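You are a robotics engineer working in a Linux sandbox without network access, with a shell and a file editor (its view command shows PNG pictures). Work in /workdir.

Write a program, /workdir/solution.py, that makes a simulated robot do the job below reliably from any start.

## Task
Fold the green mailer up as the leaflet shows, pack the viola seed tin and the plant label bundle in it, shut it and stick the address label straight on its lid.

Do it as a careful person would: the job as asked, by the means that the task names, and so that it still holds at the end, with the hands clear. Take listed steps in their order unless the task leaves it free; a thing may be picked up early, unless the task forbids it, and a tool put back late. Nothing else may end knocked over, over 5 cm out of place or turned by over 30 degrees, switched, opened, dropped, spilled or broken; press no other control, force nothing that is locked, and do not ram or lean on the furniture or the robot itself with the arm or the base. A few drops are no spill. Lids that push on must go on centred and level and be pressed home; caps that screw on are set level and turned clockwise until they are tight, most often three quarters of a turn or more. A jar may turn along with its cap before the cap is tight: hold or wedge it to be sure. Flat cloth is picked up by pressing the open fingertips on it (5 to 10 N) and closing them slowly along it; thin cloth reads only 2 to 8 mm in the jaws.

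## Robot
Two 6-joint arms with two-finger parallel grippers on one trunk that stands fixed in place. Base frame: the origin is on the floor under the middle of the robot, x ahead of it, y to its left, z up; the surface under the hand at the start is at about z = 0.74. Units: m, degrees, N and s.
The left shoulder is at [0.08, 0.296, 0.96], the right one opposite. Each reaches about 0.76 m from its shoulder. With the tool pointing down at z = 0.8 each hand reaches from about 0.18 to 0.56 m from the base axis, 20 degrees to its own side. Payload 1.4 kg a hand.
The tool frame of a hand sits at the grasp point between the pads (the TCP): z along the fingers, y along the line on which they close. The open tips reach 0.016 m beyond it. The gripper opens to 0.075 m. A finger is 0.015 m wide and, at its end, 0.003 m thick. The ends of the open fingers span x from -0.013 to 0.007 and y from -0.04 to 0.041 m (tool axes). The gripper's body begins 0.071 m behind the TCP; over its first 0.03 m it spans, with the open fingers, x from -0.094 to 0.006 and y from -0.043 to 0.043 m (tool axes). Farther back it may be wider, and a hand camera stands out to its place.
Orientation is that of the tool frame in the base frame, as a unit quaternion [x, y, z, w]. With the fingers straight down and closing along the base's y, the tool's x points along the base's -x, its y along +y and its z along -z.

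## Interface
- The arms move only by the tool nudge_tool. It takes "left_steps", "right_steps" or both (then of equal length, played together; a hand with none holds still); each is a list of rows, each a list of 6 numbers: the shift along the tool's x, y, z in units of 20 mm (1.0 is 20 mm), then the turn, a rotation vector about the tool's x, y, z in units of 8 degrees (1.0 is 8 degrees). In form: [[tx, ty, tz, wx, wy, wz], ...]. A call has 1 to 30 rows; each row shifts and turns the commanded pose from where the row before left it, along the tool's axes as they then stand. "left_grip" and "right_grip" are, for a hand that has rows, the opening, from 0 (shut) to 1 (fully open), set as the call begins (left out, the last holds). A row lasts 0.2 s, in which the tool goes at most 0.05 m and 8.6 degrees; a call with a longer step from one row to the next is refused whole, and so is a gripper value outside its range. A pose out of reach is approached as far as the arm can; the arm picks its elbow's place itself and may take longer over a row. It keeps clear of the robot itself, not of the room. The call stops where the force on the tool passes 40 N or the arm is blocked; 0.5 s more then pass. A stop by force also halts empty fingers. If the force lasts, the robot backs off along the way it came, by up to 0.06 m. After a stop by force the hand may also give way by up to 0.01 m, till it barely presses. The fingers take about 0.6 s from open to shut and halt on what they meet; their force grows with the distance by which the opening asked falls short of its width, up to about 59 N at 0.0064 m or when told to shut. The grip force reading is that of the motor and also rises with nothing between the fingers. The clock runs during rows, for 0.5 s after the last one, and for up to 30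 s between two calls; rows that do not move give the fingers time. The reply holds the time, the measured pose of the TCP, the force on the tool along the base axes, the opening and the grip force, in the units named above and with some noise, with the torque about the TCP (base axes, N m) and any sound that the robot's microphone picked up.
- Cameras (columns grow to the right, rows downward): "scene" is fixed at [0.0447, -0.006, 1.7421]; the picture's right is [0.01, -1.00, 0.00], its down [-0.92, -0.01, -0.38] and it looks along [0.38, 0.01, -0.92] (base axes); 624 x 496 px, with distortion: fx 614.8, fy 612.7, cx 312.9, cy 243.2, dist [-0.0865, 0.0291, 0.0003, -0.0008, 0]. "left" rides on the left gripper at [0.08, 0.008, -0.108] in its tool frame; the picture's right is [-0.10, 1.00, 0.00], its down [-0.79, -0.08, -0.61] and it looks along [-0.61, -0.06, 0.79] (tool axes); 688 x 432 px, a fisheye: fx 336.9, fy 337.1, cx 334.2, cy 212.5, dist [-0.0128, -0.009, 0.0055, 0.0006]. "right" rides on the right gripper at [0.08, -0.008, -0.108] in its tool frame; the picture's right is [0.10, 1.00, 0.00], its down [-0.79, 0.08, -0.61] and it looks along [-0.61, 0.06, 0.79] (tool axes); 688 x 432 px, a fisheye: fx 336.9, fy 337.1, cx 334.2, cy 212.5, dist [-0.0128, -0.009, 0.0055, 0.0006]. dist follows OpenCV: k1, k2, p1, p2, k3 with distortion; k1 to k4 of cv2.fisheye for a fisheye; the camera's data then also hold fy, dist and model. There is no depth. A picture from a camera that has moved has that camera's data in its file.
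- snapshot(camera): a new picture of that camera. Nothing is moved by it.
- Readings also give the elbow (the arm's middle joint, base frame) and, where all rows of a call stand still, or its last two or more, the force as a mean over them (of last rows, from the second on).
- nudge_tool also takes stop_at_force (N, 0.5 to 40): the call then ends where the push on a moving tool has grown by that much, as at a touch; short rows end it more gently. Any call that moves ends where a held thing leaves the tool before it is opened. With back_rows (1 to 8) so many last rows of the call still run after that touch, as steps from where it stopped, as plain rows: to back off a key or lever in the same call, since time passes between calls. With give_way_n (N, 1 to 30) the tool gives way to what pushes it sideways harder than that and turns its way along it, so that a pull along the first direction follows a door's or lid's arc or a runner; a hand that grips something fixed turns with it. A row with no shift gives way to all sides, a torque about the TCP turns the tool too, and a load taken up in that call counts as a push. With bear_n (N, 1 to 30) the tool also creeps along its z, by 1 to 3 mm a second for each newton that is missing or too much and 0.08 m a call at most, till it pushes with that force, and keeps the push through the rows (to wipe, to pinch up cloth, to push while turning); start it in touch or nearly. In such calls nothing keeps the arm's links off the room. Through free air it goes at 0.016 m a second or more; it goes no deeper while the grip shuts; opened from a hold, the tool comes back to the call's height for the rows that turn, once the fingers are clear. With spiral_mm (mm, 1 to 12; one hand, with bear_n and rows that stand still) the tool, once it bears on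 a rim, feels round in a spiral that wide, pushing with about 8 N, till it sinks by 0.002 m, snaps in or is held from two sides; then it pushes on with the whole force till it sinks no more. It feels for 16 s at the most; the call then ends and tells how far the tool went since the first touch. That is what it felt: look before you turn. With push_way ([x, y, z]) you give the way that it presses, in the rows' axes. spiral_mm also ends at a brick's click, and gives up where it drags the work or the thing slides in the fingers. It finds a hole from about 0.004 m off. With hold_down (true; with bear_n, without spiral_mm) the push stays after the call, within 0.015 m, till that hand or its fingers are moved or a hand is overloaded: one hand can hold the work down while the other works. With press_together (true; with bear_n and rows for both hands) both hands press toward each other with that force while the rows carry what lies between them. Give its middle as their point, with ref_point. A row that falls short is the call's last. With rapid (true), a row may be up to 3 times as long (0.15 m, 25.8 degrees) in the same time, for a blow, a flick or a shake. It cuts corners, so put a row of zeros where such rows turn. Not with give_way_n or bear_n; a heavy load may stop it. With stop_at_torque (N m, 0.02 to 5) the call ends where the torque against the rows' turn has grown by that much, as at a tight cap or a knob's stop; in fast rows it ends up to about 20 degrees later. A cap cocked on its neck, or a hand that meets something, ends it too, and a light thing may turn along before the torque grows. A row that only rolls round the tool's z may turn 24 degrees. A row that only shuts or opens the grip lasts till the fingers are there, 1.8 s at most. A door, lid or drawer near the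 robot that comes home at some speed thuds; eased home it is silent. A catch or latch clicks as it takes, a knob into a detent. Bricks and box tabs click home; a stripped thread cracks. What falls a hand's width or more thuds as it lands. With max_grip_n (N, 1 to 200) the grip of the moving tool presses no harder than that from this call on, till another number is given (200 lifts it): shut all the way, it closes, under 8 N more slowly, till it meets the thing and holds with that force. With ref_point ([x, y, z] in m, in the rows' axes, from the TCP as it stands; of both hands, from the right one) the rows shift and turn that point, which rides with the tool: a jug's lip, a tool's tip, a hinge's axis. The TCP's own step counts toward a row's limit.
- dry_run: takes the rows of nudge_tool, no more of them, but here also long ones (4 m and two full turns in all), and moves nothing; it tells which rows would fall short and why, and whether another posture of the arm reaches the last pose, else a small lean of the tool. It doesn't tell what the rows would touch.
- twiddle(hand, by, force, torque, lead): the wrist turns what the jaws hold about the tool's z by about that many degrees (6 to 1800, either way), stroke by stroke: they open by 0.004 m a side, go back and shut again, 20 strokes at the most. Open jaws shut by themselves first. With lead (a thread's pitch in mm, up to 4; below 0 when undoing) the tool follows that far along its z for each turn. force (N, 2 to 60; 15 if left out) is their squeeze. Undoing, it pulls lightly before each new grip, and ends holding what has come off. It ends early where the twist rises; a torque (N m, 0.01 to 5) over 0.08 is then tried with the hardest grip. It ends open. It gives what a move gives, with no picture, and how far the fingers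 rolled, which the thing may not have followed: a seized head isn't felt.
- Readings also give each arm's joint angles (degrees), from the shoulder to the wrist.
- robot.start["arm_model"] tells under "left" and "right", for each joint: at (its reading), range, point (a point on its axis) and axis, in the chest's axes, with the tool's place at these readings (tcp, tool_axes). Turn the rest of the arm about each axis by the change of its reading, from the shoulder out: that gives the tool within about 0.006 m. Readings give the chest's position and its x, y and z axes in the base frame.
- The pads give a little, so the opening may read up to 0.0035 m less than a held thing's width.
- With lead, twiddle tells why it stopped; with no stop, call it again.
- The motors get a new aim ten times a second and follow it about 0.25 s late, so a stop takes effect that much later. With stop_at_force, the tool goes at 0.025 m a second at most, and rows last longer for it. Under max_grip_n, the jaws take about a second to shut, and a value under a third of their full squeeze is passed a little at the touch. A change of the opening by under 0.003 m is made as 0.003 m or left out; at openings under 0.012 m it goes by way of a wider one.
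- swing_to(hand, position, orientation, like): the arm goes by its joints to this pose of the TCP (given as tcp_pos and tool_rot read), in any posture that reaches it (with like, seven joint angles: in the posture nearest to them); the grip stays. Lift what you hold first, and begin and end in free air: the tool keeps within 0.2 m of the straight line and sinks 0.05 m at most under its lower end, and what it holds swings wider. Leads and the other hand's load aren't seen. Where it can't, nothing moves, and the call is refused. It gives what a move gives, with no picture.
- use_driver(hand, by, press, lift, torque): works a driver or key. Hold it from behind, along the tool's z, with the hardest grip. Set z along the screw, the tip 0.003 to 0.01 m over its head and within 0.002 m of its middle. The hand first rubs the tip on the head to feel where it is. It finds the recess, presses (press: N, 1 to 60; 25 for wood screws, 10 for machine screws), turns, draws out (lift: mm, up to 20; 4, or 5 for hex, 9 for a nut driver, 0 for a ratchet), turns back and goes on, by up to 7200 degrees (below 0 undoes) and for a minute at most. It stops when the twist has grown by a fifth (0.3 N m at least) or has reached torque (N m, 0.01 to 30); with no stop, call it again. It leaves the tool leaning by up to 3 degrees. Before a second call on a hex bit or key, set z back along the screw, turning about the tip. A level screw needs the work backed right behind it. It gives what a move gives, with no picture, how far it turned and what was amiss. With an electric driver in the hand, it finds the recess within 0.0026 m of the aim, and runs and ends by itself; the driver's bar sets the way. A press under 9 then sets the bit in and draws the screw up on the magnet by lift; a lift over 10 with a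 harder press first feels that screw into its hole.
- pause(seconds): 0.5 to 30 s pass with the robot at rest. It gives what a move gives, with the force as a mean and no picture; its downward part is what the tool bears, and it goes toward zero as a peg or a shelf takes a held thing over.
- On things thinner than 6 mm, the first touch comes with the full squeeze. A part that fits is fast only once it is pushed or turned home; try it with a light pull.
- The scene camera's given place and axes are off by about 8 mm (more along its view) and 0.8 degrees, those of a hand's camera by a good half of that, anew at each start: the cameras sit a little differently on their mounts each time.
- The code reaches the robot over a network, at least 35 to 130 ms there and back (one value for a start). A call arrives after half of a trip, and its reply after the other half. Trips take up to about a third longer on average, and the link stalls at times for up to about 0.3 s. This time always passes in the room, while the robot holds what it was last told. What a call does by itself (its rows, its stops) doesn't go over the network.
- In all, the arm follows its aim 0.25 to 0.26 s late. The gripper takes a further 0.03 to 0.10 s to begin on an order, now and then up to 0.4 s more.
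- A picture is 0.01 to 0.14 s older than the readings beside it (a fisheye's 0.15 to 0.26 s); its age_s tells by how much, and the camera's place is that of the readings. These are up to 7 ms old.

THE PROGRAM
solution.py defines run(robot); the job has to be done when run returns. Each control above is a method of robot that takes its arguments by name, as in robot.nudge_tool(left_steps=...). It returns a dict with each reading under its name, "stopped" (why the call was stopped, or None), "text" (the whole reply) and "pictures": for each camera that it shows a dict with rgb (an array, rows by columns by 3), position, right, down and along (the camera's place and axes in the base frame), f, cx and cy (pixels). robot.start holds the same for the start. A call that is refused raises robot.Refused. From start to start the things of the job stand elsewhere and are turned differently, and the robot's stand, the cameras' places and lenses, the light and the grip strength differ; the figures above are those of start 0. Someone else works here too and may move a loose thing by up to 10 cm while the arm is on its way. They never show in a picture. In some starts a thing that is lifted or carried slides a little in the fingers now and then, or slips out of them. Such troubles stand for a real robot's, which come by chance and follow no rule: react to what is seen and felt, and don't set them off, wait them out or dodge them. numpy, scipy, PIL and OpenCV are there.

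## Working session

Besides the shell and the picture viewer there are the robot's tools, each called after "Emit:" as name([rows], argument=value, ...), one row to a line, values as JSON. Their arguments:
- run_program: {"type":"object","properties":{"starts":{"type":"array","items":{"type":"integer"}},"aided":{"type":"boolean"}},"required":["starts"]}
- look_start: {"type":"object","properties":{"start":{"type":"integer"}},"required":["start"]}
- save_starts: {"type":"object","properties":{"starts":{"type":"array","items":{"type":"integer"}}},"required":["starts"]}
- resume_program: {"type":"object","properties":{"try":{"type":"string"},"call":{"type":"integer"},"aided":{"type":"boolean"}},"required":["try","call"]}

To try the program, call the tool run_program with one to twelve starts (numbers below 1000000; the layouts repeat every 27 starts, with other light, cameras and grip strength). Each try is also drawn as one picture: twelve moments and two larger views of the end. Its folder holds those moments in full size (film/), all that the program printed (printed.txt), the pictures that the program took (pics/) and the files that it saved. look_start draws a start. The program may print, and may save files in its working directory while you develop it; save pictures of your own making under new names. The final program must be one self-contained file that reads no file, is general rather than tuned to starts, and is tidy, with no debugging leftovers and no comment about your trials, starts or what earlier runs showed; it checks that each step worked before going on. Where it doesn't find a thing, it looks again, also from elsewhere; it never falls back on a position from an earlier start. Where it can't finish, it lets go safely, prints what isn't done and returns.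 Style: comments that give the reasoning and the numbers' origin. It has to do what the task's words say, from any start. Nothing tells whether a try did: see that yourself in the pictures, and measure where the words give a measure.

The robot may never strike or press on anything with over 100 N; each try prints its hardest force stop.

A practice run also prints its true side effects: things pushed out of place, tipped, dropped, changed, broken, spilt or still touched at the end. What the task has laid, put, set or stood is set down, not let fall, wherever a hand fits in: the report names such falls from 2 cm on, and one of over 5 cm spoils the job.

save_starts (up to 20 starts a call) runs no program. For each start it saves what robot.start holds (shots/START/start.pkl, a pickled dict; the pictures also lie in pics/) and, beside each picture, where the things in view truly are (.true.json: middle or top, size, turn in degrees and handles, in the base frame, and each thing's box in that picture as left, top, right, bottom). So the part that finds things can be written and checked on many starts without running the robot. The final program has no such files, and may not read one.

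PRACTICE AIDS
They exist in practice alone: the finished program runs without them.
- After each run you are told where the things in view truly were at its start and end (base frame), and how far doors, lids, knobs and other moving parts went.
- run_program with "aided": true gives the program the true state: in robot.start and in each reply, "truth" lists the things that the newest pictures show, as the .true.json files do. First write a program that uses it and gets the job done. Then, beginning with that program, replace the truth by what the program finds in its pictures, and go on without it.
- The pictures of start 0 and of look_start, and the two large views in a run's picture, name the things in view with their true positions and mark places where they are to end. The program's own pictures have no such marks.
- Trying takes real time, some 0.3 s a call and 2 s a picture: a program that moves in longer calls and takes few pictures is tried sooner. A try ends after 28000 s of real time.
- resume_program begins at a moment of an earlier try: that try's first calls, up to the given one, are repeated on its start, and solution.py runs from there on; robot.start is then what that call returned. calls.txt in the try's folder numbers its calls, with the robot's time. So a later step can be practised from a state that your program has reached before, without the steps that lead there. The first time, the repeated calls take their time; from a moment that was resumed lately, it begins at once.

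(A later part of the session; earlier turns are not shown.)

```bash
cd /workdir && cat src/7_fold.py
```

```text
# ---------------------------------------------------------------------------- folding

PAD = vec(5, OPEN / 2, 16)  # the front corner of the outer finger's pad, with the jaws open
READY = To(vec(-20, 195, 120), leaning(10, -25))  # beside the mailer, with all of it in view
SIDE_HOLD = To(vec(-15, 89.5, 30), leaning(40, 0))  # leaning well clear of the upright lid


def finger(offset):
    """The end of the finger that stands this far out along the closing line."""
    return vec(-3, offset, 16)


def jaws_on(panel, u, v, approach, flip=1, **angles):
    """Jaws on a panel's point, coming from a given direction."""
    return spot(panel, u, v, **angles), pointing(-unit(approach), -flip * facing(panel, **angles))


def flap_in_line(parent, approach, **angles):
    """The angle at which a side flap of that panel points along the approach."""
    return np.degrees(np.arctan2(approach @ facing(parent, **angles), approach[1]))


class Holder(Surveyor):
    """Holding the mailer still, and shifting it."""

    def ready(self, *arms):
        """Near the chest, or when much turned, the mailer's own frame would be a poor guide."""
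        x, y, yaw = self.mailer.pose
        frame = flat_frame(max(x, 350), y, np.clip(yaw, -15, 15))
        self.move({arm: [READY._replace(push=0)] for arm in arms}, frame=frame, stride=35)
        for arm in arms:
            if norm(self.at(arm, frame=frame) - READY.point) > 6:  # the count of the command has gone astray
                self.settle(arm)
                self.go(arm, READY, frame=frame)

    def pin(self, arm, u, v, turn, force, gap=41, via=()):
        """Press the card on the table with both fingertips; one alone would let it swivel."""
        if arm.push.any():
            self.unpin(arm)
        self.go(arm, *via, To(vec(u, v, 28), turn), gap=gap, stride=30)
        self.go(arm, To(vec(u, v, 11)), To(vec(u, v, 3), rows=3), To(push=-force * Z, rows=5))
        self.look()
        self.check(norm(self.at(arm)[:2] - (u, v)) < 20, 'the mailer was not under the hand')

    def unpin(self, arm, *then):
        self.go(arm, To(push=0), To(self.aimed_at(arm) + 24 * Z), *then)

    def hold_floor(self, arm, u=8, v=33, turn=leaning(34, -6), gap=41):
        """In over the side, between the ears, leaning away from the upright lid."""
        self.pin(arm, u, v, turn, 13, gap, via=[To(vec(-30, 150, 100), turn), To(vec(u - 28, v, 90))])

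    def leave_floor(self, arm):
        self.unpin(arm, To(vec(-20, 45, 90)), To(vec(-25, 150, 105)))
        self.ready(arm)

    def grip_side(self, arm):
        """Pinch a finished side wall, which is 9 mm thick."""
        self.go(arm, To(SIDE_HOLD.point + vec(-40, 0, 70), SIDE_HOLD.turn), gap=36, stride=30)
        self.go(arm, To(SIDE_HOLD.point + vec(-10, 0, 30)), SIDE_HOLD, stride=12, still=1)
        self.pinch(arm, 40, between=(6, 13))

    def hold_side(self, arm):
        self.grip_side(arm)
        self.go(arm, To(push=-14 * Z))
        self.look()

    def leave_side(self, arm):
        point = self.at(arm)
        self.go(arm, To(point + 3 * Z, push=0, rows=3))
        self.go(arm, To(rows=2), To(vec(point[0] - 30, point[1], 95)), gap=30)
        self.ready(arm)

    def slide(self, arm, pose):
        """Move the tray by a side wall."""
        self.grip_side(arm)
        point, turn = arm.local(arm.true_pose(arm.q), self.mailer.frame, TIP)
        self.mailer = Mailer(pose, self.mailer.angles)
        self.go(arm, To(point + 2 * Z, turn), stride=15, still=1)
        self.leave_side(arm)
        self.look()

    def drag(self, grip, lean, pose):
        """Slide the blank under a fingertip on each side. It trails, so the hands go a little farther."""
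        (origin, axes), goal = self.mailer.frame, flat_frame(*pose)
        ends = {arm: arm.mirror @ axes.T @ (goal[0] + goal[1] @ arm.mirror @ grip - origin) for arm in self.arms}
        rows = 4 + int(max(norm(end - grip) for end in ends.values()) / 12)
        turn = leaning(lean, -20, -80)
        self.move({arm: [To(grip + vec(0, 30, 80), turn), To(grip + 30 * Z)] for arm in ends}, gap=0, stride=35)
        self.move({arm: [To(grip + 11 * Z), To(grip + 3 * Z, rows=2), To(push=-6 * Z)] for arm in ends})
        self.move({arm: [To(push=3.5 * unit(end - grip) - 6 * Z),
                         To(end + 7 * unit(end - grip) + 3 * Z, arm.mirror @ axes.T @ goal[1] @ arm.mirror @ turn, rows=rows),
                         To(rows=2), To(end + 3 * Z, push=-4 * Z), To(push=0), To(end + 40 * Z)] for arm, end in ends.items()})
        self.mailer = Mailer(pose, self.mailer.angles)
        self.ready(*self.arms)
        self.look()

    def ways_to_shift(self):
        """Each is a method and its arguments, to which the new pose is to be added."""
        finished = [(Holder.slide, arm) for arm in self.arms if arm.own('outer') in self.locked]
        back = self.mailer.angles['back']
        grips = [(vec(0, 135, 0), 18)] + [(vec(0, 135, 0), 0)] * (back < 60)
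        grips += [(vec(82, 112, 0), lean) for lean in (0, 18) if back < 8]
        return finished or [(Holder.drag, *grip) for grip in grips]


class Folder(Holder):
    """The folds. Card springs back to about 0.6 of the farthest it was held for 15 s, so each
    crease is taken far past its place and held there."""

    def prise(self, arm, panel, u, edge, lean, shares, farthest, thrust, lift):
        """Card that lies flat cannot be pinched. Pushed against its cut edge, a pad has friction
        enough to lift it and set a first fold. shares say how the creases split that fold."""
        helper = self.other(arm)
        bearing = helper.push[2] * Z
        self.go(arm, To(vec(u, edge + 30, 90)), To(vec(u, edge + 10, 30), leaning(lean, -14, 15)), tip=PAD, gap=OPEN, stride=30)
        self.go(arm, To(vec(u, edge + 4, 7)), To(vec(u, edge + 4, -1), push=-2 * Z, rows=3), tip=PAD, still=1)
        self.expect(arm, **{name: 0.45 * share * farthest for name, share in shares.items()})
        # The fingertip may stick on the table short of the edge; too hard a push makes it jump over.
        for force in (3, 5, 7, 9):
            self.move({arm: [To(vec(u, edge - 3, -1), push=vec(0, -force, -2.5), rows=3)],
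                       helper: [To(push=bearing - force / 3 * Y, rows=3)]}, tip=PAD, still=1)
            if self.at(arm, PAD)[1] < edge - 1 - 0.45 * force:  # the arm bends 0.45 mm a newton unread
                break
        self.mark(f'edge{force}')
        self.move({arm: [To(push=vec(0, -thrust, -2), rows=3)], helper: [To(push=bearing - thrust / 2 * Y, rows=3)]}, tip=PAD)
        # From 30 degrees on friction matters less and less, and the thrust fades.
        slopes = np.arange(0, farthest + 1, 7)
        thrusts = thrust * np.interp(slopes, (35, 80), (1, 0.3))
        self.move({arm: [To(spot(panel, u, edge, 0, **{name: share * a for name, share in shares.items()}) - 3 * Z,
                            push=about(X, a) @ vec(0, -t, lift), rows=1) for a, t in zip(slopes, thrusts)],
                   helper: [To(push=bearing - t * np.cos(np.radians(a)) / 2 * Y, rows=1) for a, t in zip(slopes, thrusts)]},
                  tip=PAD)
        self.mark('prised')
        self.move({arm: [To(self.at(arm, PAD) + vec(0, 20, 12), push=0), To(vec(u, edge + 25, 85))],
                   helper: [To(push=bearing, rows=2)]}, tip=PAD)
        self.look()

    def edge_height(self, arm, panel, u, edge):
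        return spot(panel, u, edge, 0, **self.angles(arm))[2]

    def prise_up(self, arm, panel, u, edge, *how):
        """Until a finger fits under the edge."""
        for shift in (0, -6, 6, 0):
            if self.edge_height(arm, panel, u, edge) < 14:
                self.prise(arm, panel, u + shift, edge, *how)
        self.check(self.edge_height(arm, panel, u, edge) >= 14, f'the {arm.own(panel)} flap would not lift')

    def grip_flap(self, arm, grip, edge, squeeze, gap=24):
        """Bring the lower finger in under the edge of a prised flap, then pinch it."""
        lower = TIP - gap / 2 * np.sign(grip.turn[2, 1]) * Y
        under = vec(edge[0], edge[1] + 3, max(edge[2] - 12, 7))
        end = grip.point + grip.turn @ (lower - TIP)
        self.go(arm, To(under + vec(0, 22, 45), grip.turn), To(under + vec(0, 10, 5)), tip=lower, gap=gap)
        self.go(arm, To(under), To(np.r_[end[:2], max(end[2], 6)]), tip=lower, stride=8, still=1)
        self.pinch(arm, squeeze, grip._replace(rows=3))

    def grip_raised(self, arm, grip, squeeze, gap, away):
        """Along the fingers onto a flap that stands clear of the table."""
        self.go(arm, grip._replace(point=grip.point - away * grip.turn[:, 2]), gap=gap)
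        self.go(arm, grip, stride=11, still=1)
        self.pinch(arm, squeeze)

    def let_go(self, arm, gap, away):
        point, turn = arm.local(arm.aim, self.mailer.frame, TIP)
        self.go(arm, To(rows=2), To(point - away * turn[:, 2]), gap=gap)

    # ------------------------------------------------------------------------ back and front walls

    @staticmethod
    def on_wing(wall, push=None, slant=-0.1, lid=-3):
        """Jaws on the lid's wing, whose crease turns as the wall rises so that the wrist need not."""
        angles, approach = dict(back=wall, lid=lid), unit(vec(slant, 0.8, 0.6))
        return To(*jaws_on('wing', 170, 102, approach, wing=flap_in_line('lid', approach, **angles), **angles), push)

    def grip_wing(self, arm):
        now = self.angles(arm)
        self.grip_raised(arm, self.on_wing(now['back'], slant=0, lid=now['lid']), 22, 41, 75)
        return now['back']

    def lift_back_wall(self, arm):
        """By the lid's wing, which is a long lever: 3.3 N there yields the wall's crease."""
        helper, wall = self.other(arm), self.angles(arm)['back']
        if wall > 35:
            return
        if wall < 8 and self.edge_height(arm, 'wing', 178, 133.7) < 14:
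            self.pin(helper, 150, 40, leaning(15, -25, -90), 18, gap=30, via=[To(vec(60, 100, 90))])
            self.prise_up(arm, 'wing', 178, 133.7, 15, dict(wing=1), 77, 13, 4)
        self.pin(helper, 5, 45, leaning(22, -8, -90), 17, gap=0)
        if wall < 8:
            self.grip_flap(arm, self.on_wing(0, lid=0), spot('wing', 175, 133.7, 0, **self.angles(arm)), 22)
        else:
            self.grip_wing(arm)
        self.expect(arm, back=48, wing=12)
        self.go(arm, *[self.on_wing(a, min(3.3, a / 4) * facing('back', back=a)) for a in np.linspace(wall, 98, 14)[1:]],
                stride=10)
        self.hold_still(arm, 8)
        self.go(arm, *[self.on_wing(a, (a - 56) / 13 * facing('back', back=a)) for a in np.linspace(98, 56, 6)])
        self.let_go(arm, 45, 60)
        self.unpin(helper, To(vec(-10, 120, 80)))
        self.ready(*self.arms)
        self.confirm(arm, back=30)

    def overfold_back_wall(self, arm):
        """The lid comes down over the floor, so the helper holds its own side flap. The push goes
        downward as soon as it can, which keeps the blank from turning."""
        def pressing(wall, share=1.0):
            across = 3.3 * facing('back', back=wall)
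            down = -3.5 / max(0.58, abs(np.cos(np.radians(wall)))) * Z
            return self.on_wing(wall, share * (across + np.clip((wall - 95) / 25, 0, 1) * (down - across)), slant=0)

        helper = self.other(arm)
        self.pin(helper, 10, 140, leaning(12, -30), 17, gap=0)
        wall = self.grip_wing(arm)
        self.expect(arm, back=88, lid=4, wing=-4, back_ear=-15, back_ear_r=-15)
        self.go(arm, *[pressing(a, min(1, (a - wall) / 40)) for a in np.linspace(wall, 166, 17)[1:]], stride=10, still=1)
        self.hold_still(arm, 20)
        self.go(arm, *[pressing(a, (a - 98) / 68) for a in np.linspace(166, 98, 10)])
        self.let_go(arm, 45, 60)
        self.unpin(helper)
        self.ready(*self.arms)
        self.confirm(arm, back=78)

    @staticmethod
    def on_ear(wall, flip=1, slant=0.0):
        approach = unit(vec(slant, 0.8, 0.6))
        return To(*jaws_on('front_ear', -88, 108, approach, flip, front=wall,
                           front_ear=flap_in_line('front', approach, front=wall)))

    def lift_front_wall(self, arm):
        """By its ear. The wrist's roll ends at 104 degrees."""
        wall = self.angles(arm)['front']
        if wall < 15:
            self.prise_up(arm, 'front_ear', -78, 138, 10, dict(front_ear=1), 77, 10, 2.5)
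            self.grip_flap(arm, self.on_ear(0), spot('front_ear', -85, 138, 0, **self.angles(arm)), 50)
        else:
            self.grip_raised(arm, self.on_ear(wall), 50, 34, 55)
        self.expect(arm, front=50, front_ear=25)
        self.go(arm, *[self.on_ear(a, slant=max(0, a - 80) / 200) for a in np.linspace(wall, 104, 14)[1:]], stride=10, still=1)
        self.hold_still(arm, 0.5)
        self.go(arm, *[self.on_ear(a) for a in np.linspace(90, 56, 5)])
        self.let_go(arm, 34, 55)
        self.confirm(arm, front=35)

    def fold_front_wall(self, arm):
        """Once it is lifted, the same hold with the hand half a turn back takes the wall as far as it goes."""
        helper = self.other(arm)
        self.hold_floor(helper, 18, 40, leaning(27, 0), OPEN)
        if self.angles(arm)['front'] < 35:
            self.lift_front_wall(arm)
        wall = self.angles(arm)['front']
        self.grip_raised(arm, self.on_ear(wall, -1, -0.15), 50, 34, 55)
        self.expect(arm, front=85, front_ear=0)
        self.go(arm, *[self.on_ear(a, -1, -0.15) for a in np.linspace(wall, 160, 14)[1:]], stride=10, still=1)
        self.hold_still(arm, 20)
        self.go(arm, *[self.on_ear(a, -1, -0.15) for a in np.linspace(160, 97, 8)[1:]])
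        self.let_go(arm, 45, 60)
        self.ready(arm)
        self.leave_floor(helper)
        self.confirm(arm, front=72)

    # ------------------------------------------------------------------------ ears

    def fold_ear(self, arm, wall):
        """Sweep the ear round with the shut fingertips until it nearly lies on its wall."""
        ear, now = wall + '_ear', self.angles(arm)
        u, turn, farthest, force = (78.5, leaning(38, -25), 168, 2.5) if wall == 'back' else (-78.5, leaning(0, -22), 152, 2)

        def behind(angle, share=0.0, radius=34, off=5):
            angles = {wall: now[wall], ear: angle}
            return To(spot(ear, u, EAR_V + radius, -off, **angles), turn, share * force * facing(ear, **angles))

        first = min(0, now[ear])
        outside = behind(first, 0, 75, 12)
        self.go(arm, To(outside.point + 50 * Z, turn), outside, behind(first, 0, 34, 12), gap=0)
        self.expect(arm, **{wall: 72, ear: 95})
        self.go(arm, *[behind(a, 1) for a in np.linspace(10, farthest, 15)], still=1)
        self.mark(ear)
        self.wait(15)
        clear = behind(80, 0, 34, 25)
        self.go(arm, *[behind(a, (a - 90) / 75) for a in np.linspace(farthest, 90, 5)], clear,
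                To(clear.point + vec(-20 * (u > 0), 30, 50)))
        self.ready(arm)
        self.confirm(arm, **{ear: 78})

    def fold_ears(self, arm):
        self.hold_floor(self.other(arm))
        for wall in ('front', 'back'):
            if self.angles(arm)[wall + '_ear'] < 78:
                self.fold_ear(arm, wall)
        self.leave_floor(self.other(arm))

    # ------------------------------------------------------------------------ side walls

    def seat_walls(self, arm):
        """A folded crease stays anywhere within some 20 degrees, and the ears' sweep pushed both out."""
        def outside(wall, force=0):
            return To(spot('front', -98.5, 62, -5, front=wall), leaning(15, -20), force * X)

        start = outside(min(75, self.angles(arm)['front']) - 25)
        self.expect(arm, front=86)
        self.go(arm, To(start.point + vec(0, 30, 60), start.turn), start, outside(80, 1), outside(95, 2), gap=0, still=1)
        self.mark('seat')
        self.go(arm, To(start.point + 10 * X, push=0), To(start.point + vec(0, 40, 60)), READY)
        self.grip_wing(arm)
        self.expect(arm, back=86, wing=-4)
        self.go(arm, self.on_wing(99, 1.5 * facing('back', back=99), 0, 4), stride=6, still=2)
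        self.mark('seat')
        self.go(arm, self.on_wing(90, 0, 0, 4), stride=6)
        self.let_go(arm, 30, 70)
        self.ready(arm)
        self.look()

    def raise_side(self, arm):
        """Curl the rim up, pinch it and stand the whole flap up, which folds the outer wall's foot."""
        def on_rim(outer, curl, force=0):
            angles = dict(outer=outer, top=curl / 2, inner=curl / 2)
            point, turn = jaws_on('inner', 0, 200, folded('inner', angles)[1][:, 1], **angles)
            return To(point, turn @ about(Y, -22), force * facing('outer', **angles))

        # The two creases at the wall's top are half as stiff as its foot's, so they take most of it.
        self.prise_up(arm, 'inner', -6, RIM_V, 22, dict(outer=0.16, top=0.42, inner=0.42), 84, 8, 2.2)
        start = on_rim(0, 36)
        lower = TIP - 19 * np.sign(start.turn[2, 1]) * Y
        self.go(arm, To(vec(-8, 245, 70), start.turn), To(vec(-8, 245, 30)), To(vec(-8, 235, 9)), To(vec(0, 203, 9), rows=3),
                tip=lower, gap=38)
        self.go(arm, start._replace(rows=3), still=1)
        self.pinch(arm, 30)
        self.expect(arm, outer=38, top=10, inner=8)
        self.go(arm, *[on_rim(a, np.interp(a, [0, 50, 88], [36, 15, 6]), 2) for a in np.linspace(0, 88, 12)[1:]], still=1)
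        self.hold_still(arm, 0.5)
        self.go(arm, *[on_rim(a, 12) for a in (75, 62, 52)])
        self.let_go(arm, 50, 50)
        self.confirm(arm, outer=22)

    def roll_side(self, arm):
        """The inner finger pushes the flap upright and bends it over; then the jaws straddle the wall,
        slide down it and squeeze it double, and a push down clicks the tabs into the floor."""
        def behind(outer, curl, force=2.5):
            angles = dict(outer=outer, top=curl / 2, inner=curl / 2)
            return To(spot('inner', 0, INNER_V + 38, -3, **angles), leaning(31, -28), force * facing('inner', **angles))

        now = self.angles(arm)
        curl = np.clip(now['top'] + now['inner'] - 10, 17, 90)
        start = behind(min(50, now['outer'] + 4), curl)
        self.go(arm, To(start.point + vec(0, 45, 50), start.turn), To(start.point + vec(0, 30, -5)),
                To(start.point + vec(0, 5, -3)), tip=finger(-26.5), gap=49.5)
        self.expect(arm, outer=90, top=82, inner=98)
        self.go(arm, *[behind(a, curl + 3) for a in (55, 70, 85, 92)], *[behind(92, a, 3.5) for a in np.linspace(curl, 95, 6)[1:]],
                tip=finger(-26.5), still=1)
        self.mark('arc')
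        self.go(arm, To(vec(0, 94, 48), leaning(31, -20), vec(0, -1, -3), 3), tip=finger(18), gap=36, still=1)
        self.go(arm, To(vec(0, 95, 24), leaning(31, -6), vec(0, -1, -2), 4), To(vec(0, 95, 17), leaning(31, 0), 0, 2),
                tip=finger(18), still=1)
        self.mark('down')
        self.sounds = ''
        self.go(arm, To(vec(0, 90, 15), rows=3), gap=0, still=5)
        self.mark('squeezed')
        self.go(arm, gap=0, squeeze=12, still=2)  # a hard squeeze locks the layers by friction
        for force in (10, 16, 22):
            self.go(arm, To(vec(0, 90, 14), push=-force * Z, rows=2), still=1)
            self.mark(force)
            if self.sounds.count('click') >= 2:
                break
        clicked = self.sounds.count('click') >= 2
        self.leave_side(arm)
        self.check(clicked, f'the tabs of the {arm.name} wall did not click')
        self.lock(arm, outer=90, top=82, inner=98, front_ear=90, back_ear=90)

    def fold_side(self, arm):
        helper = self.other(arm)
        if helper.own('outer') in self.locked:
            self.hold_side(helper)
        elif self.angles(arm)['outer'] < 22:
            self.hold_floor(helper)
            if self.angles(arm)['outer'] < 10:
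                self.seat_walls(arm)
        if self.angles(arm)['outer'] < 22:
            self.raise_side(arm)
        if helper.own('outer') not in self.locked:  # on the floor it would be in the way
            via = [To(vec(-25, 40, 90))] * bool(helper.push.any()) + [To(vec(-25, 130, 90))]
            self.pin(helper, 0, 130, leaning(32, -12), 12, via=via)
        self.roll_side(arm)
        if helper.own('outer') in self.locked:
            self.leave_side(helper)
        else:
            self.unpin(helper)
            self.ready(helper)
        self.look()
```

```bash
cd /workdir && cat src/8_pack.py src/9_label.py src/A_job.py
```

```text
# ---------------------------------------------------------------------------- packing and shutting

# The fingers thicken to 15 mm at the rim's height and the upright lid leaves the wrist little
# room. So the tin goes to the back with the hand leaning away from the lid, and the bundle before it.
BERTHS = {TIN: (vec(15, -10, 0), 14), BUNDLE: (vec(-25, -5, 0), -3)}
GRIP_HEIGHT = 7  # of the fingertips above the thing's underside
LANE = 265  # the v at which a hand, turned any way, passes the lid's wing

Grip = namedtuple('Grip', 'thing frame pitch turn')


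class Packer(Folder):
    """From the finished tray to the shut box."""

    def __init__(self, robot):
        super().__init__(robot)
        self.grip = None

    def grip_for(self, thing, frame):
        """The most nearly upright grip across a thing that is in reach and clear of the mailer."""
        arm, card = self.left, self.mailer.dots()
        options = []
        for pitch, roll, flip in grid((0, 10, 20, 35), (0, -12, 12, -24, 24), (0, 180)):
            turn = about(Z, flip) @ about(X, roll) @ leaning(pitch, 0)
            q = arm.joints_at(To(GRIP_HEIGHT * Z, turn), frame)
            centres, radii = arm.balls(q)
            room = (np.minimum(norm(centres[:, None] - card).min(1), self.room.clearance(centres)) - radii).min()
            room = min(room, chest_room(chest_guards(*arm.told_pose(q))))
            spare = min(leeway(q).min(), leeway(arm.joints_at(To(-85 * turn[:, 2], turn), frame)).min() + 8)
            cost = pitch + 1.2 * abs(roll) + 5 * max(0, 14 - spare) + 3 * max(0, 15 - room) - spare / 10
            options.append((cost, Grip(thing, frame, pitch, turn)))
        return min(options, key=lambda option: option[0])[1]

    def by_the_lane(self, end, turn, height):
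        """A way for the left hand round the lid's wing; it turns while it is well clear."""
        start = self.at(self.left)
        if norm((end - start)[:2]) < 40 and norm(rotvec_of(self.mailer.frame[1] @ turn @ self.left.aim[1].T)) < 0.5:
            return []
        return [To(vec(start[0], max(start[1], LANE), height)), To(vec(end[0], max(end[1], LANE), height), turn)]

    def holding(self):
        """The pads give a little, so the opening reads up to 3.5 mm short."""
        return self.grip is not None and abs(self.left.gap + 1 - self.grip.thing.width) < 4

    def pick(self, thing):
        arm, gap, grips = self.left, min(OPEN, thing.width + 22), []

        def approach(frame):
            grips.append(self.grip_for(thing, frame))
            origin, axes = self.mailer.frame
            turn = axes.T @ frame[1] @ grips[-1].turn
            above = (frame[0] - origin) @ axes + GRIP_HEIGHT * Z - 90 * turn[:, 2]
            self.go(arm, *self.by_the_lane(above, turn, 105), To(above, turn), gap=gap, stride=35, still=1)

        frame = self.hover(thing, approach)
        grip = grips[-1]._replace(frame=frame)
        # With a sideways lean, one open finger hangs lower than the other.
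        low = max(GRIP_HEIGHT, 2 + gap / 2 * abs(grip.turn[2, 1]))
        self.go(arm, To(low * Z - 25 * grip.turn[:, 2], grip.turn), To(low * Z, rows=4), frame=frame, still=1)
        self.go(arm, To(GRIP_HEIGHT * Z, rows=3), frame=frame, gap=0, squeeze=25, still=4)
        self.mark('gripped')
        self.grip = grip
        self.check(self.holding(), f'the jaws missed the {thing.name}')

    def stow(self, thing, pitch):
        """It is carried just high enough to pass over what lies about, and lifted beside the tray."""
        arm, (berth, lean) = self.left, BERTHS[thing]
        turn = about(Y, -lean) @ leaning(0, -pitch, -90)
        # The lower edge of the tilted thing meets the floor first.
        seat = berth + (THICKNESS + GRIP_HEIGHT + thing.width / 2 * abs(np.sin(np.radians(lean)))) * Z
        above, beside = seat + 72 * about(Y, -lean) @ Z, vec(-10, 195, 44)
        start = self.at(arm)
        if start[1] > 110 or start[0] > 60:
            self.go(arm, To(vec(*start[:2], max(start[2], 44))), *self.by_the_lane(beside, turn, 44), To(beside, turn), stride=25)
            self.go(arm, To(beside + 41 * Z))
        self.go(arm, To(above, turn), stride=25, still=1)
        self.mark('above')
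        self.go(arm, To(0.2 * above + 0.8 * seat), To(seat - 1 * Z, rows=4), stride=10, still=1)
        self.mark('seated')
        self.check(self.holding(), f'the {thing.name} slipped from the jaws')
        self.go(arm, gap=thing.width + 5.5, still=3)
        self.grip = None
        if thing is TIN:  # it now lies under the rear finger, and the front one can push it home
            self.go(arm, To(vec(-4, berth[1], 13), rows=4), tip=finger(-21), gap=42, still=1)
            self.mark('pushed')
            self.go(arm, To(vec(-10, berth[1], 16)), tip=finger(-21))
        self.go(arm, To(above + 15 * Z), stride=12, still=1)

    def pack(self, thing):
        arm = self.left
        if not self.holding():
            self.place_for(Packer.stow, thing, 10, elbow_room=55)
            self.pick(thing)
        self.stow(thing, self.grip.pitch)
        origin, axes = self.mailer.frame
        sighting = locate(thing, self.picture(arm.name), origin + axes @ BERTHS[thing][0], 35, THICKNESS)
        self.mark(f'score {sighting.score:.2f} {(sighting.frame[0] - origin) @ axes}')
        self.go(arm, To(vec(-20, 150, 110)))
        self.ready(arm)
        self.look()
        self.check(sighting.score > 0.4, f'the {thing.name} does not show in the tray')
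        self.loose.remove(thing)
        del self.room.places[thing]

    def fold_tuck(self, arm, farthest=145):
        """Pinched from the side and rolled over its crease; a push would only shut the lid."""
        self.hold_side(self.other(arm))
        now, approach = self.angles(arm), unit(vec(0.02, 1, 0.25))

        def on_tuck(angle, away=0):
            angles = dict(back=now['back'], lid=now['lid'], tuck=angle)
            point, turn = jaws_on('tuck', TUCK_U + 33, 55, approach, -1, **angles)
            # Beyond a right angle, a push on the flap no longer bends the lid.
            return To(point + away * approach, turn, np.interp(angle, (85, 115), (0, 7)) * facing('tuck', **angles))

        halfway = To(vec(20, 180, 230), pointing(-unit(vec(0, 1, 1.2)), -X))
        # The wrist's roll ends short of an unfolded flap, so the jaws begin 20 degrees on.
        first = max(20, now['tuck'])
        self.go(arm, halfway, on_tuck(now['tuck'], 60)._replace(turn=on_tuck(first).turn), gap=44, stride=30)
        self.go(arm, To(on_tuck(now['tuck']).point), stride=12, still=1)
        self.pinch(arm, 40, on_tuck(first)._replace(rows=4))
        self.expect(arm, lid=4, tuck=70)
        self.go(arm, *[on_tuck(a) for a in np.linspace(first, farthest, 14)[1:]], still=1)
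        self.hold_still(arm, 15)
        self.go(arm, *[on_tuck(a) for a in np.linspace(farthest, 0.58 * farthest, 7)[1:]])
        self.go(arm, To(rows=2), on_tuck(0.58 * farthest, 60), gap=26)
        self.go(arm, halfway._replace(point=vec(0, 200, 190)), READY, stride=30)
        self.leave_side(self.other(arm))
        self.confirm(arm, tuck=52)

    def fold_wing(self, arm):
        self.hold_side(self.other(arm))
        now = self.angles(arm)

        def behind(angle, share=1.0, off=4):
            # The lid gives some degrees under the push.
            angles = dict(back=now['back'], lid=now['lid'] + 4 * share * np.cos(np.radians(angle)), wing=angle)
            return To(spot('wing', 166, WING_V + 40, -off, **angles), leaning(np.interp(angle, (0, 150), (-5, 38)), -50),
                      4 * share * facing('wing', **angles))

        start, clear = behind(min(0, now['wing']), 0, 16), behind(85, 0, 20).point
        self.go(arm, To(vec(10, 200, 140), start.turn), To(start.point + vec(0, 45, 30)), start, gap=0)
        self.expect(arm, wing=98)
        self.go(arm, *[behind(a) for a in np.linspace(8, 158, 16)], still=1)
        self.mark('wing')
        self.wait(15)
        self.go(arm, *[behind(a, (a - 90) / 70) for a in np.linspace(158, 90, 5)], To(clear, push=0), To(clear + vec(-10, 70, 30)),
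                READY)
        self.leave_side(self.other(arm))
        self.confirm(arm, wing=82)

    def tuck_in(self, arm):
        """The flap only clears the front wall when bent beyond 106 degrees. One fingertip presses on
        it and so brings the lid down; the other then comes on the lid, and the fork holds the corner bent."""
        now = self.angles(arm)

        def on_tuck(lid, tuck, lean, force=0, off=0, rows=2):
            return To(spot('tuck', TUCK_U + 25, 10, -off, back=now['back'], lid=max(lid, now['lid']), tuck=tuck),
                      leaning(lean, -10, -90), -force * Z, rows)

        def front(gap):
            return vec(3, -gap / 2 - 1, 16)

        lid, tuck = now['lid'], now['tuck']
        self.go(arm, To(vec(0, 170, 220), leaning(6, -10, -90)), on_tuck(lid, tuck, 6, 0, 35, None), on_tuck(lid, tuck, 6, 0, 8),
                tip=front(40), gap=40, stride=30)
        self.expect(arm, lid=74, tuck=101)
        self.go(arm, on_tuck(lid, tuck, 6), on_tuck(lid, max(tuck, 88), 6, 3), on_tuck(lid + 2, 100, 6, 6),
                on_tuck(lid + 7, 108, 6, 8.5), tip=front(40), still=1)
        self.mark('press')
        self.go(arm, *[on_tuck(max(a, lid + 10), *rest) for a, *rest in ((20, 108, 6, 7), (32, 103, 6, 5), (43, 100, 8, 4))],
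                tip=front(40), still=1)
        self.mark('43')
        self.go(arm, on_tuck(48, 120, 17, 3.5, rows=3), tip=front(28), gap=28, still=2)
        self.mark('fork')
        self.go(arm, on_tuck(60, 120, 26, 3, rows=3), tip=front(28), still=1)
        self.mark('60')
        self.go(arm, on_tuck(74, 118, 34, 3, rows=3), tip=front(28), still=1)
        self.mark('in')
        self.go(arm, To(self.at(arm) + vec(-3, 0, 8), push=0, rows=3), gap=55, still=1)
        self.go(arm, To(self.aimed_at(arm) + vec(-10, 0, 70)), READY)
        self.confirm(arm, lid=64)

    def press_lid(self, arm):
        """The flap's friction on the front wall then keeps it shut."""
        def on_lid(lid, force=0, off=0, rows=None):
            return To(spot('lid', TUCK_U - 20, 10, -off, back=90, lid=lid), leaning(8, -5), -force * Z, rows)

        lid = self.angles(arm)['lid'] + self.angles(arm)['back'] - 90
        self.go(arm, on_lid(lid, off=50), on_lid(lid, off=8), gap=0)
        self.expect(arm, lid=91, tuck=88)
        self.go(arm, on_lid(90, 3, rows=6), on_lid(90, 10, rows=3), still=1)
        self.mark('pressed')
        self.wait(10)
        self.go(arm, on_lid(90), on_lid(90, off=60), READY)
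        self.confirm(arm, lid=86)

    def shut(self, arm):
        if self.angles(arm)['lid'] < 64:
            self.tuck_in(arm)
        self.press_lid(arm)
        self.lock(arm, wing=90, wing_r=90, tuck=88)


# ---------------------------------------------------------------------------- the label

LABEL_PLACE = vec(-1, 19, 61)  # on the shut lid as the leaflet shows it, in the right hand's mirrored frame


def on_label(lean):
    """The right hand's jaws, one above the other, for a label that lies along u."""
    return leaning(lean, 0, -90)


class Labeller(Packer):

    def peel(self):
        """Pinch the end that hangs over the feeder and lift the label off from that end."""
        arm, end = self.right, vec(-LABEL.length / 2, 0, LABEL.height)

        def approach(frame):
            self.go(arm, To(end + vec(-60, 0, 60), on_label(42)), frame=frame, gap=34, stride=35, still=1)

        frame = self.hover(LABEL, approach)
        self.go(arm, To(end + vec(-30, 0, 4), on_label(42)), To(end + vec(15, 0, 2)), frame=frame, stride=10, still=1)
        self.pinch(arm, 20, between=(-1, 2))
        self.go(arm, *[To(end + vec(u, 0, z)) for u, z in ((12, 15), (7, 40), (-8, 80), (-28, 100))], frame=frame, stride=10, still=1)

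    def lay(self, free=70):
        """The far end touches first; the rest is lowered about it, so that it cannot land askew."""
        arm = self.right

        def held(slope, lean, off=-1):
            reach = free * vec(np.cos(np.radians(slope)), 0, -np.sin(np.radians(slope)))
            return To(LABEL_PLACE + LABEL.length / 2 * X - reach + off * Z, on_label(lean))

        self.go(arm, To(vec(0, 150, 175), on_label(50)), held(37, 58, 45), held(37, 58, 12), stride=25, still=1)
        self.mark('over')
        self.go(arm, held(37, 58), stride=4, still=1)
        self.mark('touch')
        self.go(arm, held(28, 60), held(18, 62), held(10, 62), held(4, 62), stride=4, still=1)
        self.mark('down')

    def let_go_of_label(self):
        """The glue holds on to the lower finger, so the left hand pins the label meanwhile."""
        middle = MIRROR @ LABEL_PLACE + vec(12, 4, 0)
        self.go(self.left, To(vec(20, 120, 160), leaning(-5, -30, -90)), To(middle + 40 * Z), To(middle + 8 * Z), gap=0)
        self.go(self.left, To(middle, rows=3), To(push=-8 * Z, rows=3))
        self.mark('pinned')
        start = self.aimed_at(self.right) + 6 * on_label(62)[:, 1] * np.sign(on_label(62)[2, 1])
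        self.go(self.right, To(start, rows=2), gap=12, still=2)
        self.go(self.right, To(start - 35 * X), stride=4)
        self.mark('out')
        self.go(self.right, To(start + vec(-40, 20, 40)), READY)
        self.unpin(self.left, READY)

    def rub_label(self):
        arm = self.right
        for u, v in ((15, 18), (15, -18), (33, 0), (-10, 0), (-33, 0), (-33, -20), (-33, 20)):
            point = LABEL_PLACE + vec(u, v, 0)
            self.go(arm, To(point + 18 * Z, leaning(12, -10)), To(point, rows=4), To(push=-5 * Z, rows=2), To(rows=1),
                    To(point + 18 * Z, push=0, rows=2), gap=0)
        self.ready(arm)

    def stick(self):
        self.lay()
        self.let_go_of_label()
        self.rub_label()

    def label(self):
        self.place_for(Labeller.stick)
        self.peel()
        self.stick()
        self.look()


# ---------------------------------------------------------------------------- the whole job

NOMINAL = (400, 0, 0)
POSES = grid(np.arange(280, 471, 10), np.arange(-170, 201, 10), np.arange(-20, 37, 4))
# The room wanted at each joint's ends, and how much a degree less counts. A straight elbow has no
# reach left for a push; a wrist at its end merely holds the hand a little askew.
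JOINT_ROOM = vec(5, 5, 25, 5, 5, 0)
JOINT_WEIGHT = vec(1, 1, 0.35, 0.5, 0.5, 0.15)


class Rehearsal(Labeller):
    """Goes through a step without the robot, to tell what it would be like with the mailer elsewhere."""

    def __init__(self, job, step, *arguments):
        self.__dict__.update(job.__dict__)
        self.left, self.right = self.arms = copy(job.left), copy(job.right)
        self.mailer, self.notes = Mailer(NOMINAL, job.mailer.angles), {arm: [] for arm in self.arms}
        self.card = [self.mailer.dots()]
        self.move({arm: [READY._replace(push=0)] for arm in self.arms}, gap=OPEN / 2)
        step(self, *[getattr(self, a.name) if isinstance(a, Arm) else a for a in arguments])

    def move(self, paths, frame=None, tip=TIP, gap=None, **_):
        for arm, steps in paths.items():
            arm.gap = arm.gap if gap is None else gap
            for step in steps:
                end, tool, arm.push = arm.goal(step, frame or self.mailer.frame, arm.mirror @ tip)
                arm.aim = tcp, _ = end - tool @ arm.mirror @ tip, tool
                arm.q = arm.joints_for(tcp, tool)
                fingers = [[x, side * (arm.gap / 2 + y), z, r] for x, y, z, r in FINGER_BALLS for side in (-1, 1)]
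                balls = np.vstack([fingers, HAND_BALLS])
                balls[:, :3] = tcp + balls[:, :3] @ tool.T
                self.notes[arm].append((tcp, tool, balls, chest_guards(*arm.command(arm.q, arm.push, arm.mirror @ tip))))

    def look(self):
        self.mailer, self.expected = self.mailer.with_angles(**self.expected), {}
        self.card.append(self.mailer.dots())

    def call(self, control, **arguments):
        pass

    def check(self, ok, complaint):
        pass

    def costs(self, poses, here, elbow_room=0):
        """For each pose, the sum of the squares of what is lacking in reach and in room."""
        def placed(points, poses=poses):
            axes = Rotation.from_euler('z', poses[:, 2:], degrees=True).as_matrix()
            return (points - flat_frame(*NOMINAL)[0]) @ axes.transpose(0, 2, 1) + (poses * [1, 1, 0] + TABLE_Z * Z)[:, None]

        def thinned(rows, step):
            return np.unique(np.rint(rows / step), axis=0, return_index=True)[1]

        card = np.vstack(self.card)
        card = card[thinned(card, 22)]
        lacks = [0.5 * (22 + elbow_room - self.room.clearance(placed(card), elbow_room).min(1)),
                 0.5 * (10 - self.room.clearance(placed(self.card[0][::3], (poses + here) / 2)).min(1)),
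                 0.5 * (10 + self.room.lookup(self.room.outside, placed(self.mailer.edges[0, :4, 0])).max(1))]
        turns = Rotation.from_euler('z', poses[:, 2:], degrees=True).as_matrix()
        for arm, notes in self.notes.items():
            tcps, tools, balls, guards = map(np.array, zip(*notes))
            some = thinned(np.c_[tcps, 150 * tools.reshape(-1, 9)], 30)
            lacks += list((JOINT_WEIGHT * (JOINT_ROOM - leeway(arm.joints_for(placed(tcps[some]), turns[:, None] @ tools[some])).min(1))).T)
            lacks.append(0.5 * (16 - chest_room(placed(guards[some].reshape(-1, 3)).reshape(len(poses), -1, 2, 3)).min(1)))
            balls = balls.reshape(-1, 4)
            balls = balls[thinned(balls, 16)]
            lacks.append(0.5 * (10 - (self.room.clearance(placed(balls[:, :3])) - balls[:, 3]).min(1)))
            pressing = balls[balls[:, 2] < TABLE_Z + 12, :3]
            lacks.append(0.5 * (15 + self.room.lookup(self.room.outside, placed(pressing)).max(1, initial=-99)))
        self.lacks = np.maximum(lacks, 0)
        return (self.lacks ** 2).sum(0)


class Job(Labeller):

    def __init__(self, robot):
        super().__init__(robot)
        self.done = []

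    def place_for(self, step, *arguments, elbow_room=0):
        """Shift the mailer to where that step has reach and room enough, unless it has so here."""
        for thing in self.loose:
            self.notice(thing, self.pictures, 130)
        self.room.update(self.pictures)
        needs, ways = Rehearsal(self, step, *arguments), self.ways_to_shift()
        for _ in range(5):
            here = self.mailer.pose
            poses = np.vstack([here, POSES])
            efforts = np.array([Rehearsal(self, *way, NOMINAL).costs(poses, here) for way in ways])
            efforts += efforts[:, :1] - efforts[:, 0].min()
            # A shift has to be worth a lack of 3, and a short one is to be preferred.
            shifting = 9 + efforts.min(0) + (((poses - here) / (60, 60, 20)) ** 2).sum(1)
            shifting[0] = 0
            best = (needs.costs(poses, here, elbow_room) + shifting).argmin()
            self.planned(needs, poses, best, shifting)
            if best == 0:
                return
            way, *how = ways[efforts[:, best].argmin()]
            way(self, *how, poses[best])

    def planned(self, *_):
        pass

    def back_off(self):
        """Let go of the card and draw both hands back along their fingers."""
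        for arm in self.arms:
            self.settle(arm)
        for arm in self.arms:
            point, turn = arm.local(arm.aim, self.mailer.frame, TIP)
            if arm is self.left and self.holding() or norm(point - READY.point) < 40:
                continue
            try:
                self.go(arm, To(rows=2), To(point - 70 * turn[:, 2] + 10 * Z), gap=min(OPEN, arm.gap + 14), stride=12)
                self.go(arm, To(vec(self.at(arm)[0], max(self.at(arm)[1], READY.point[1]), max(self.at(arm)[2], 100))))
            except Trouble as trouble:
                print(f'Backing off: {trouble}.')
                self.settle(arm)
            self.ready(arm)
        self.look()

    def attempt(self, title, step, *arguments, tries=4):
        for left in reversed(range(tries)):
            try:
                if step not in (Job.survey, Job.pack, Job.label):  # these see to the mailer's place themselves
                    self.place_for(step, *arguments)
                step(self, *arguments)
                self.done.append(title)
                return
            except Trouble as trouble:
                print(f'While trying to {title}: {trouble}.')
                if not left:
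                    raise
                self.back_off()

    def steps(self):
        left, right = self.arms
        return [('find everything', Job.survey),
                ('lift the back wall', Job.lift_back_wall, left),
                ('fold the back wall', Job.overfold_back_wall, left),
                ('fold the front wall', Job.fold_front_wall, left),
                ('fold the right ears', Job.fold_ears, right),
                ('fold the left ears', Job.fold_ears, left),
                ('fold the left side wall', Job.fold_side, left),
                ('fold the right side wall', Job.fold_side, right),
                ('pack the seed tin', Job.pack, TIN),
                ('pack the label bundle', Job.pack, BUNDLE),
                ('fold the tuck flap', Job.fold_tuck, left),
                ('fold the left wing', Job.fold_wing, left),
                ('fold the right wing', Job.fold_wing, right),
                ('shut the lid', Job.shut, left),
                ('stick on the label', Job.label)]

    def work(self):
        for title, *step in self.steps():
            if title not in self.done:
                self.attempt(title, *step)


def run(robot):
    job = Job(robot)
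    try:
        job.work()
        print('The mailer is folded, packed, shut and labelled.')
    except Trouble:
        print('Not done:', ', '.join(title for title, *_ in job.steps() if title not in job.done))
```

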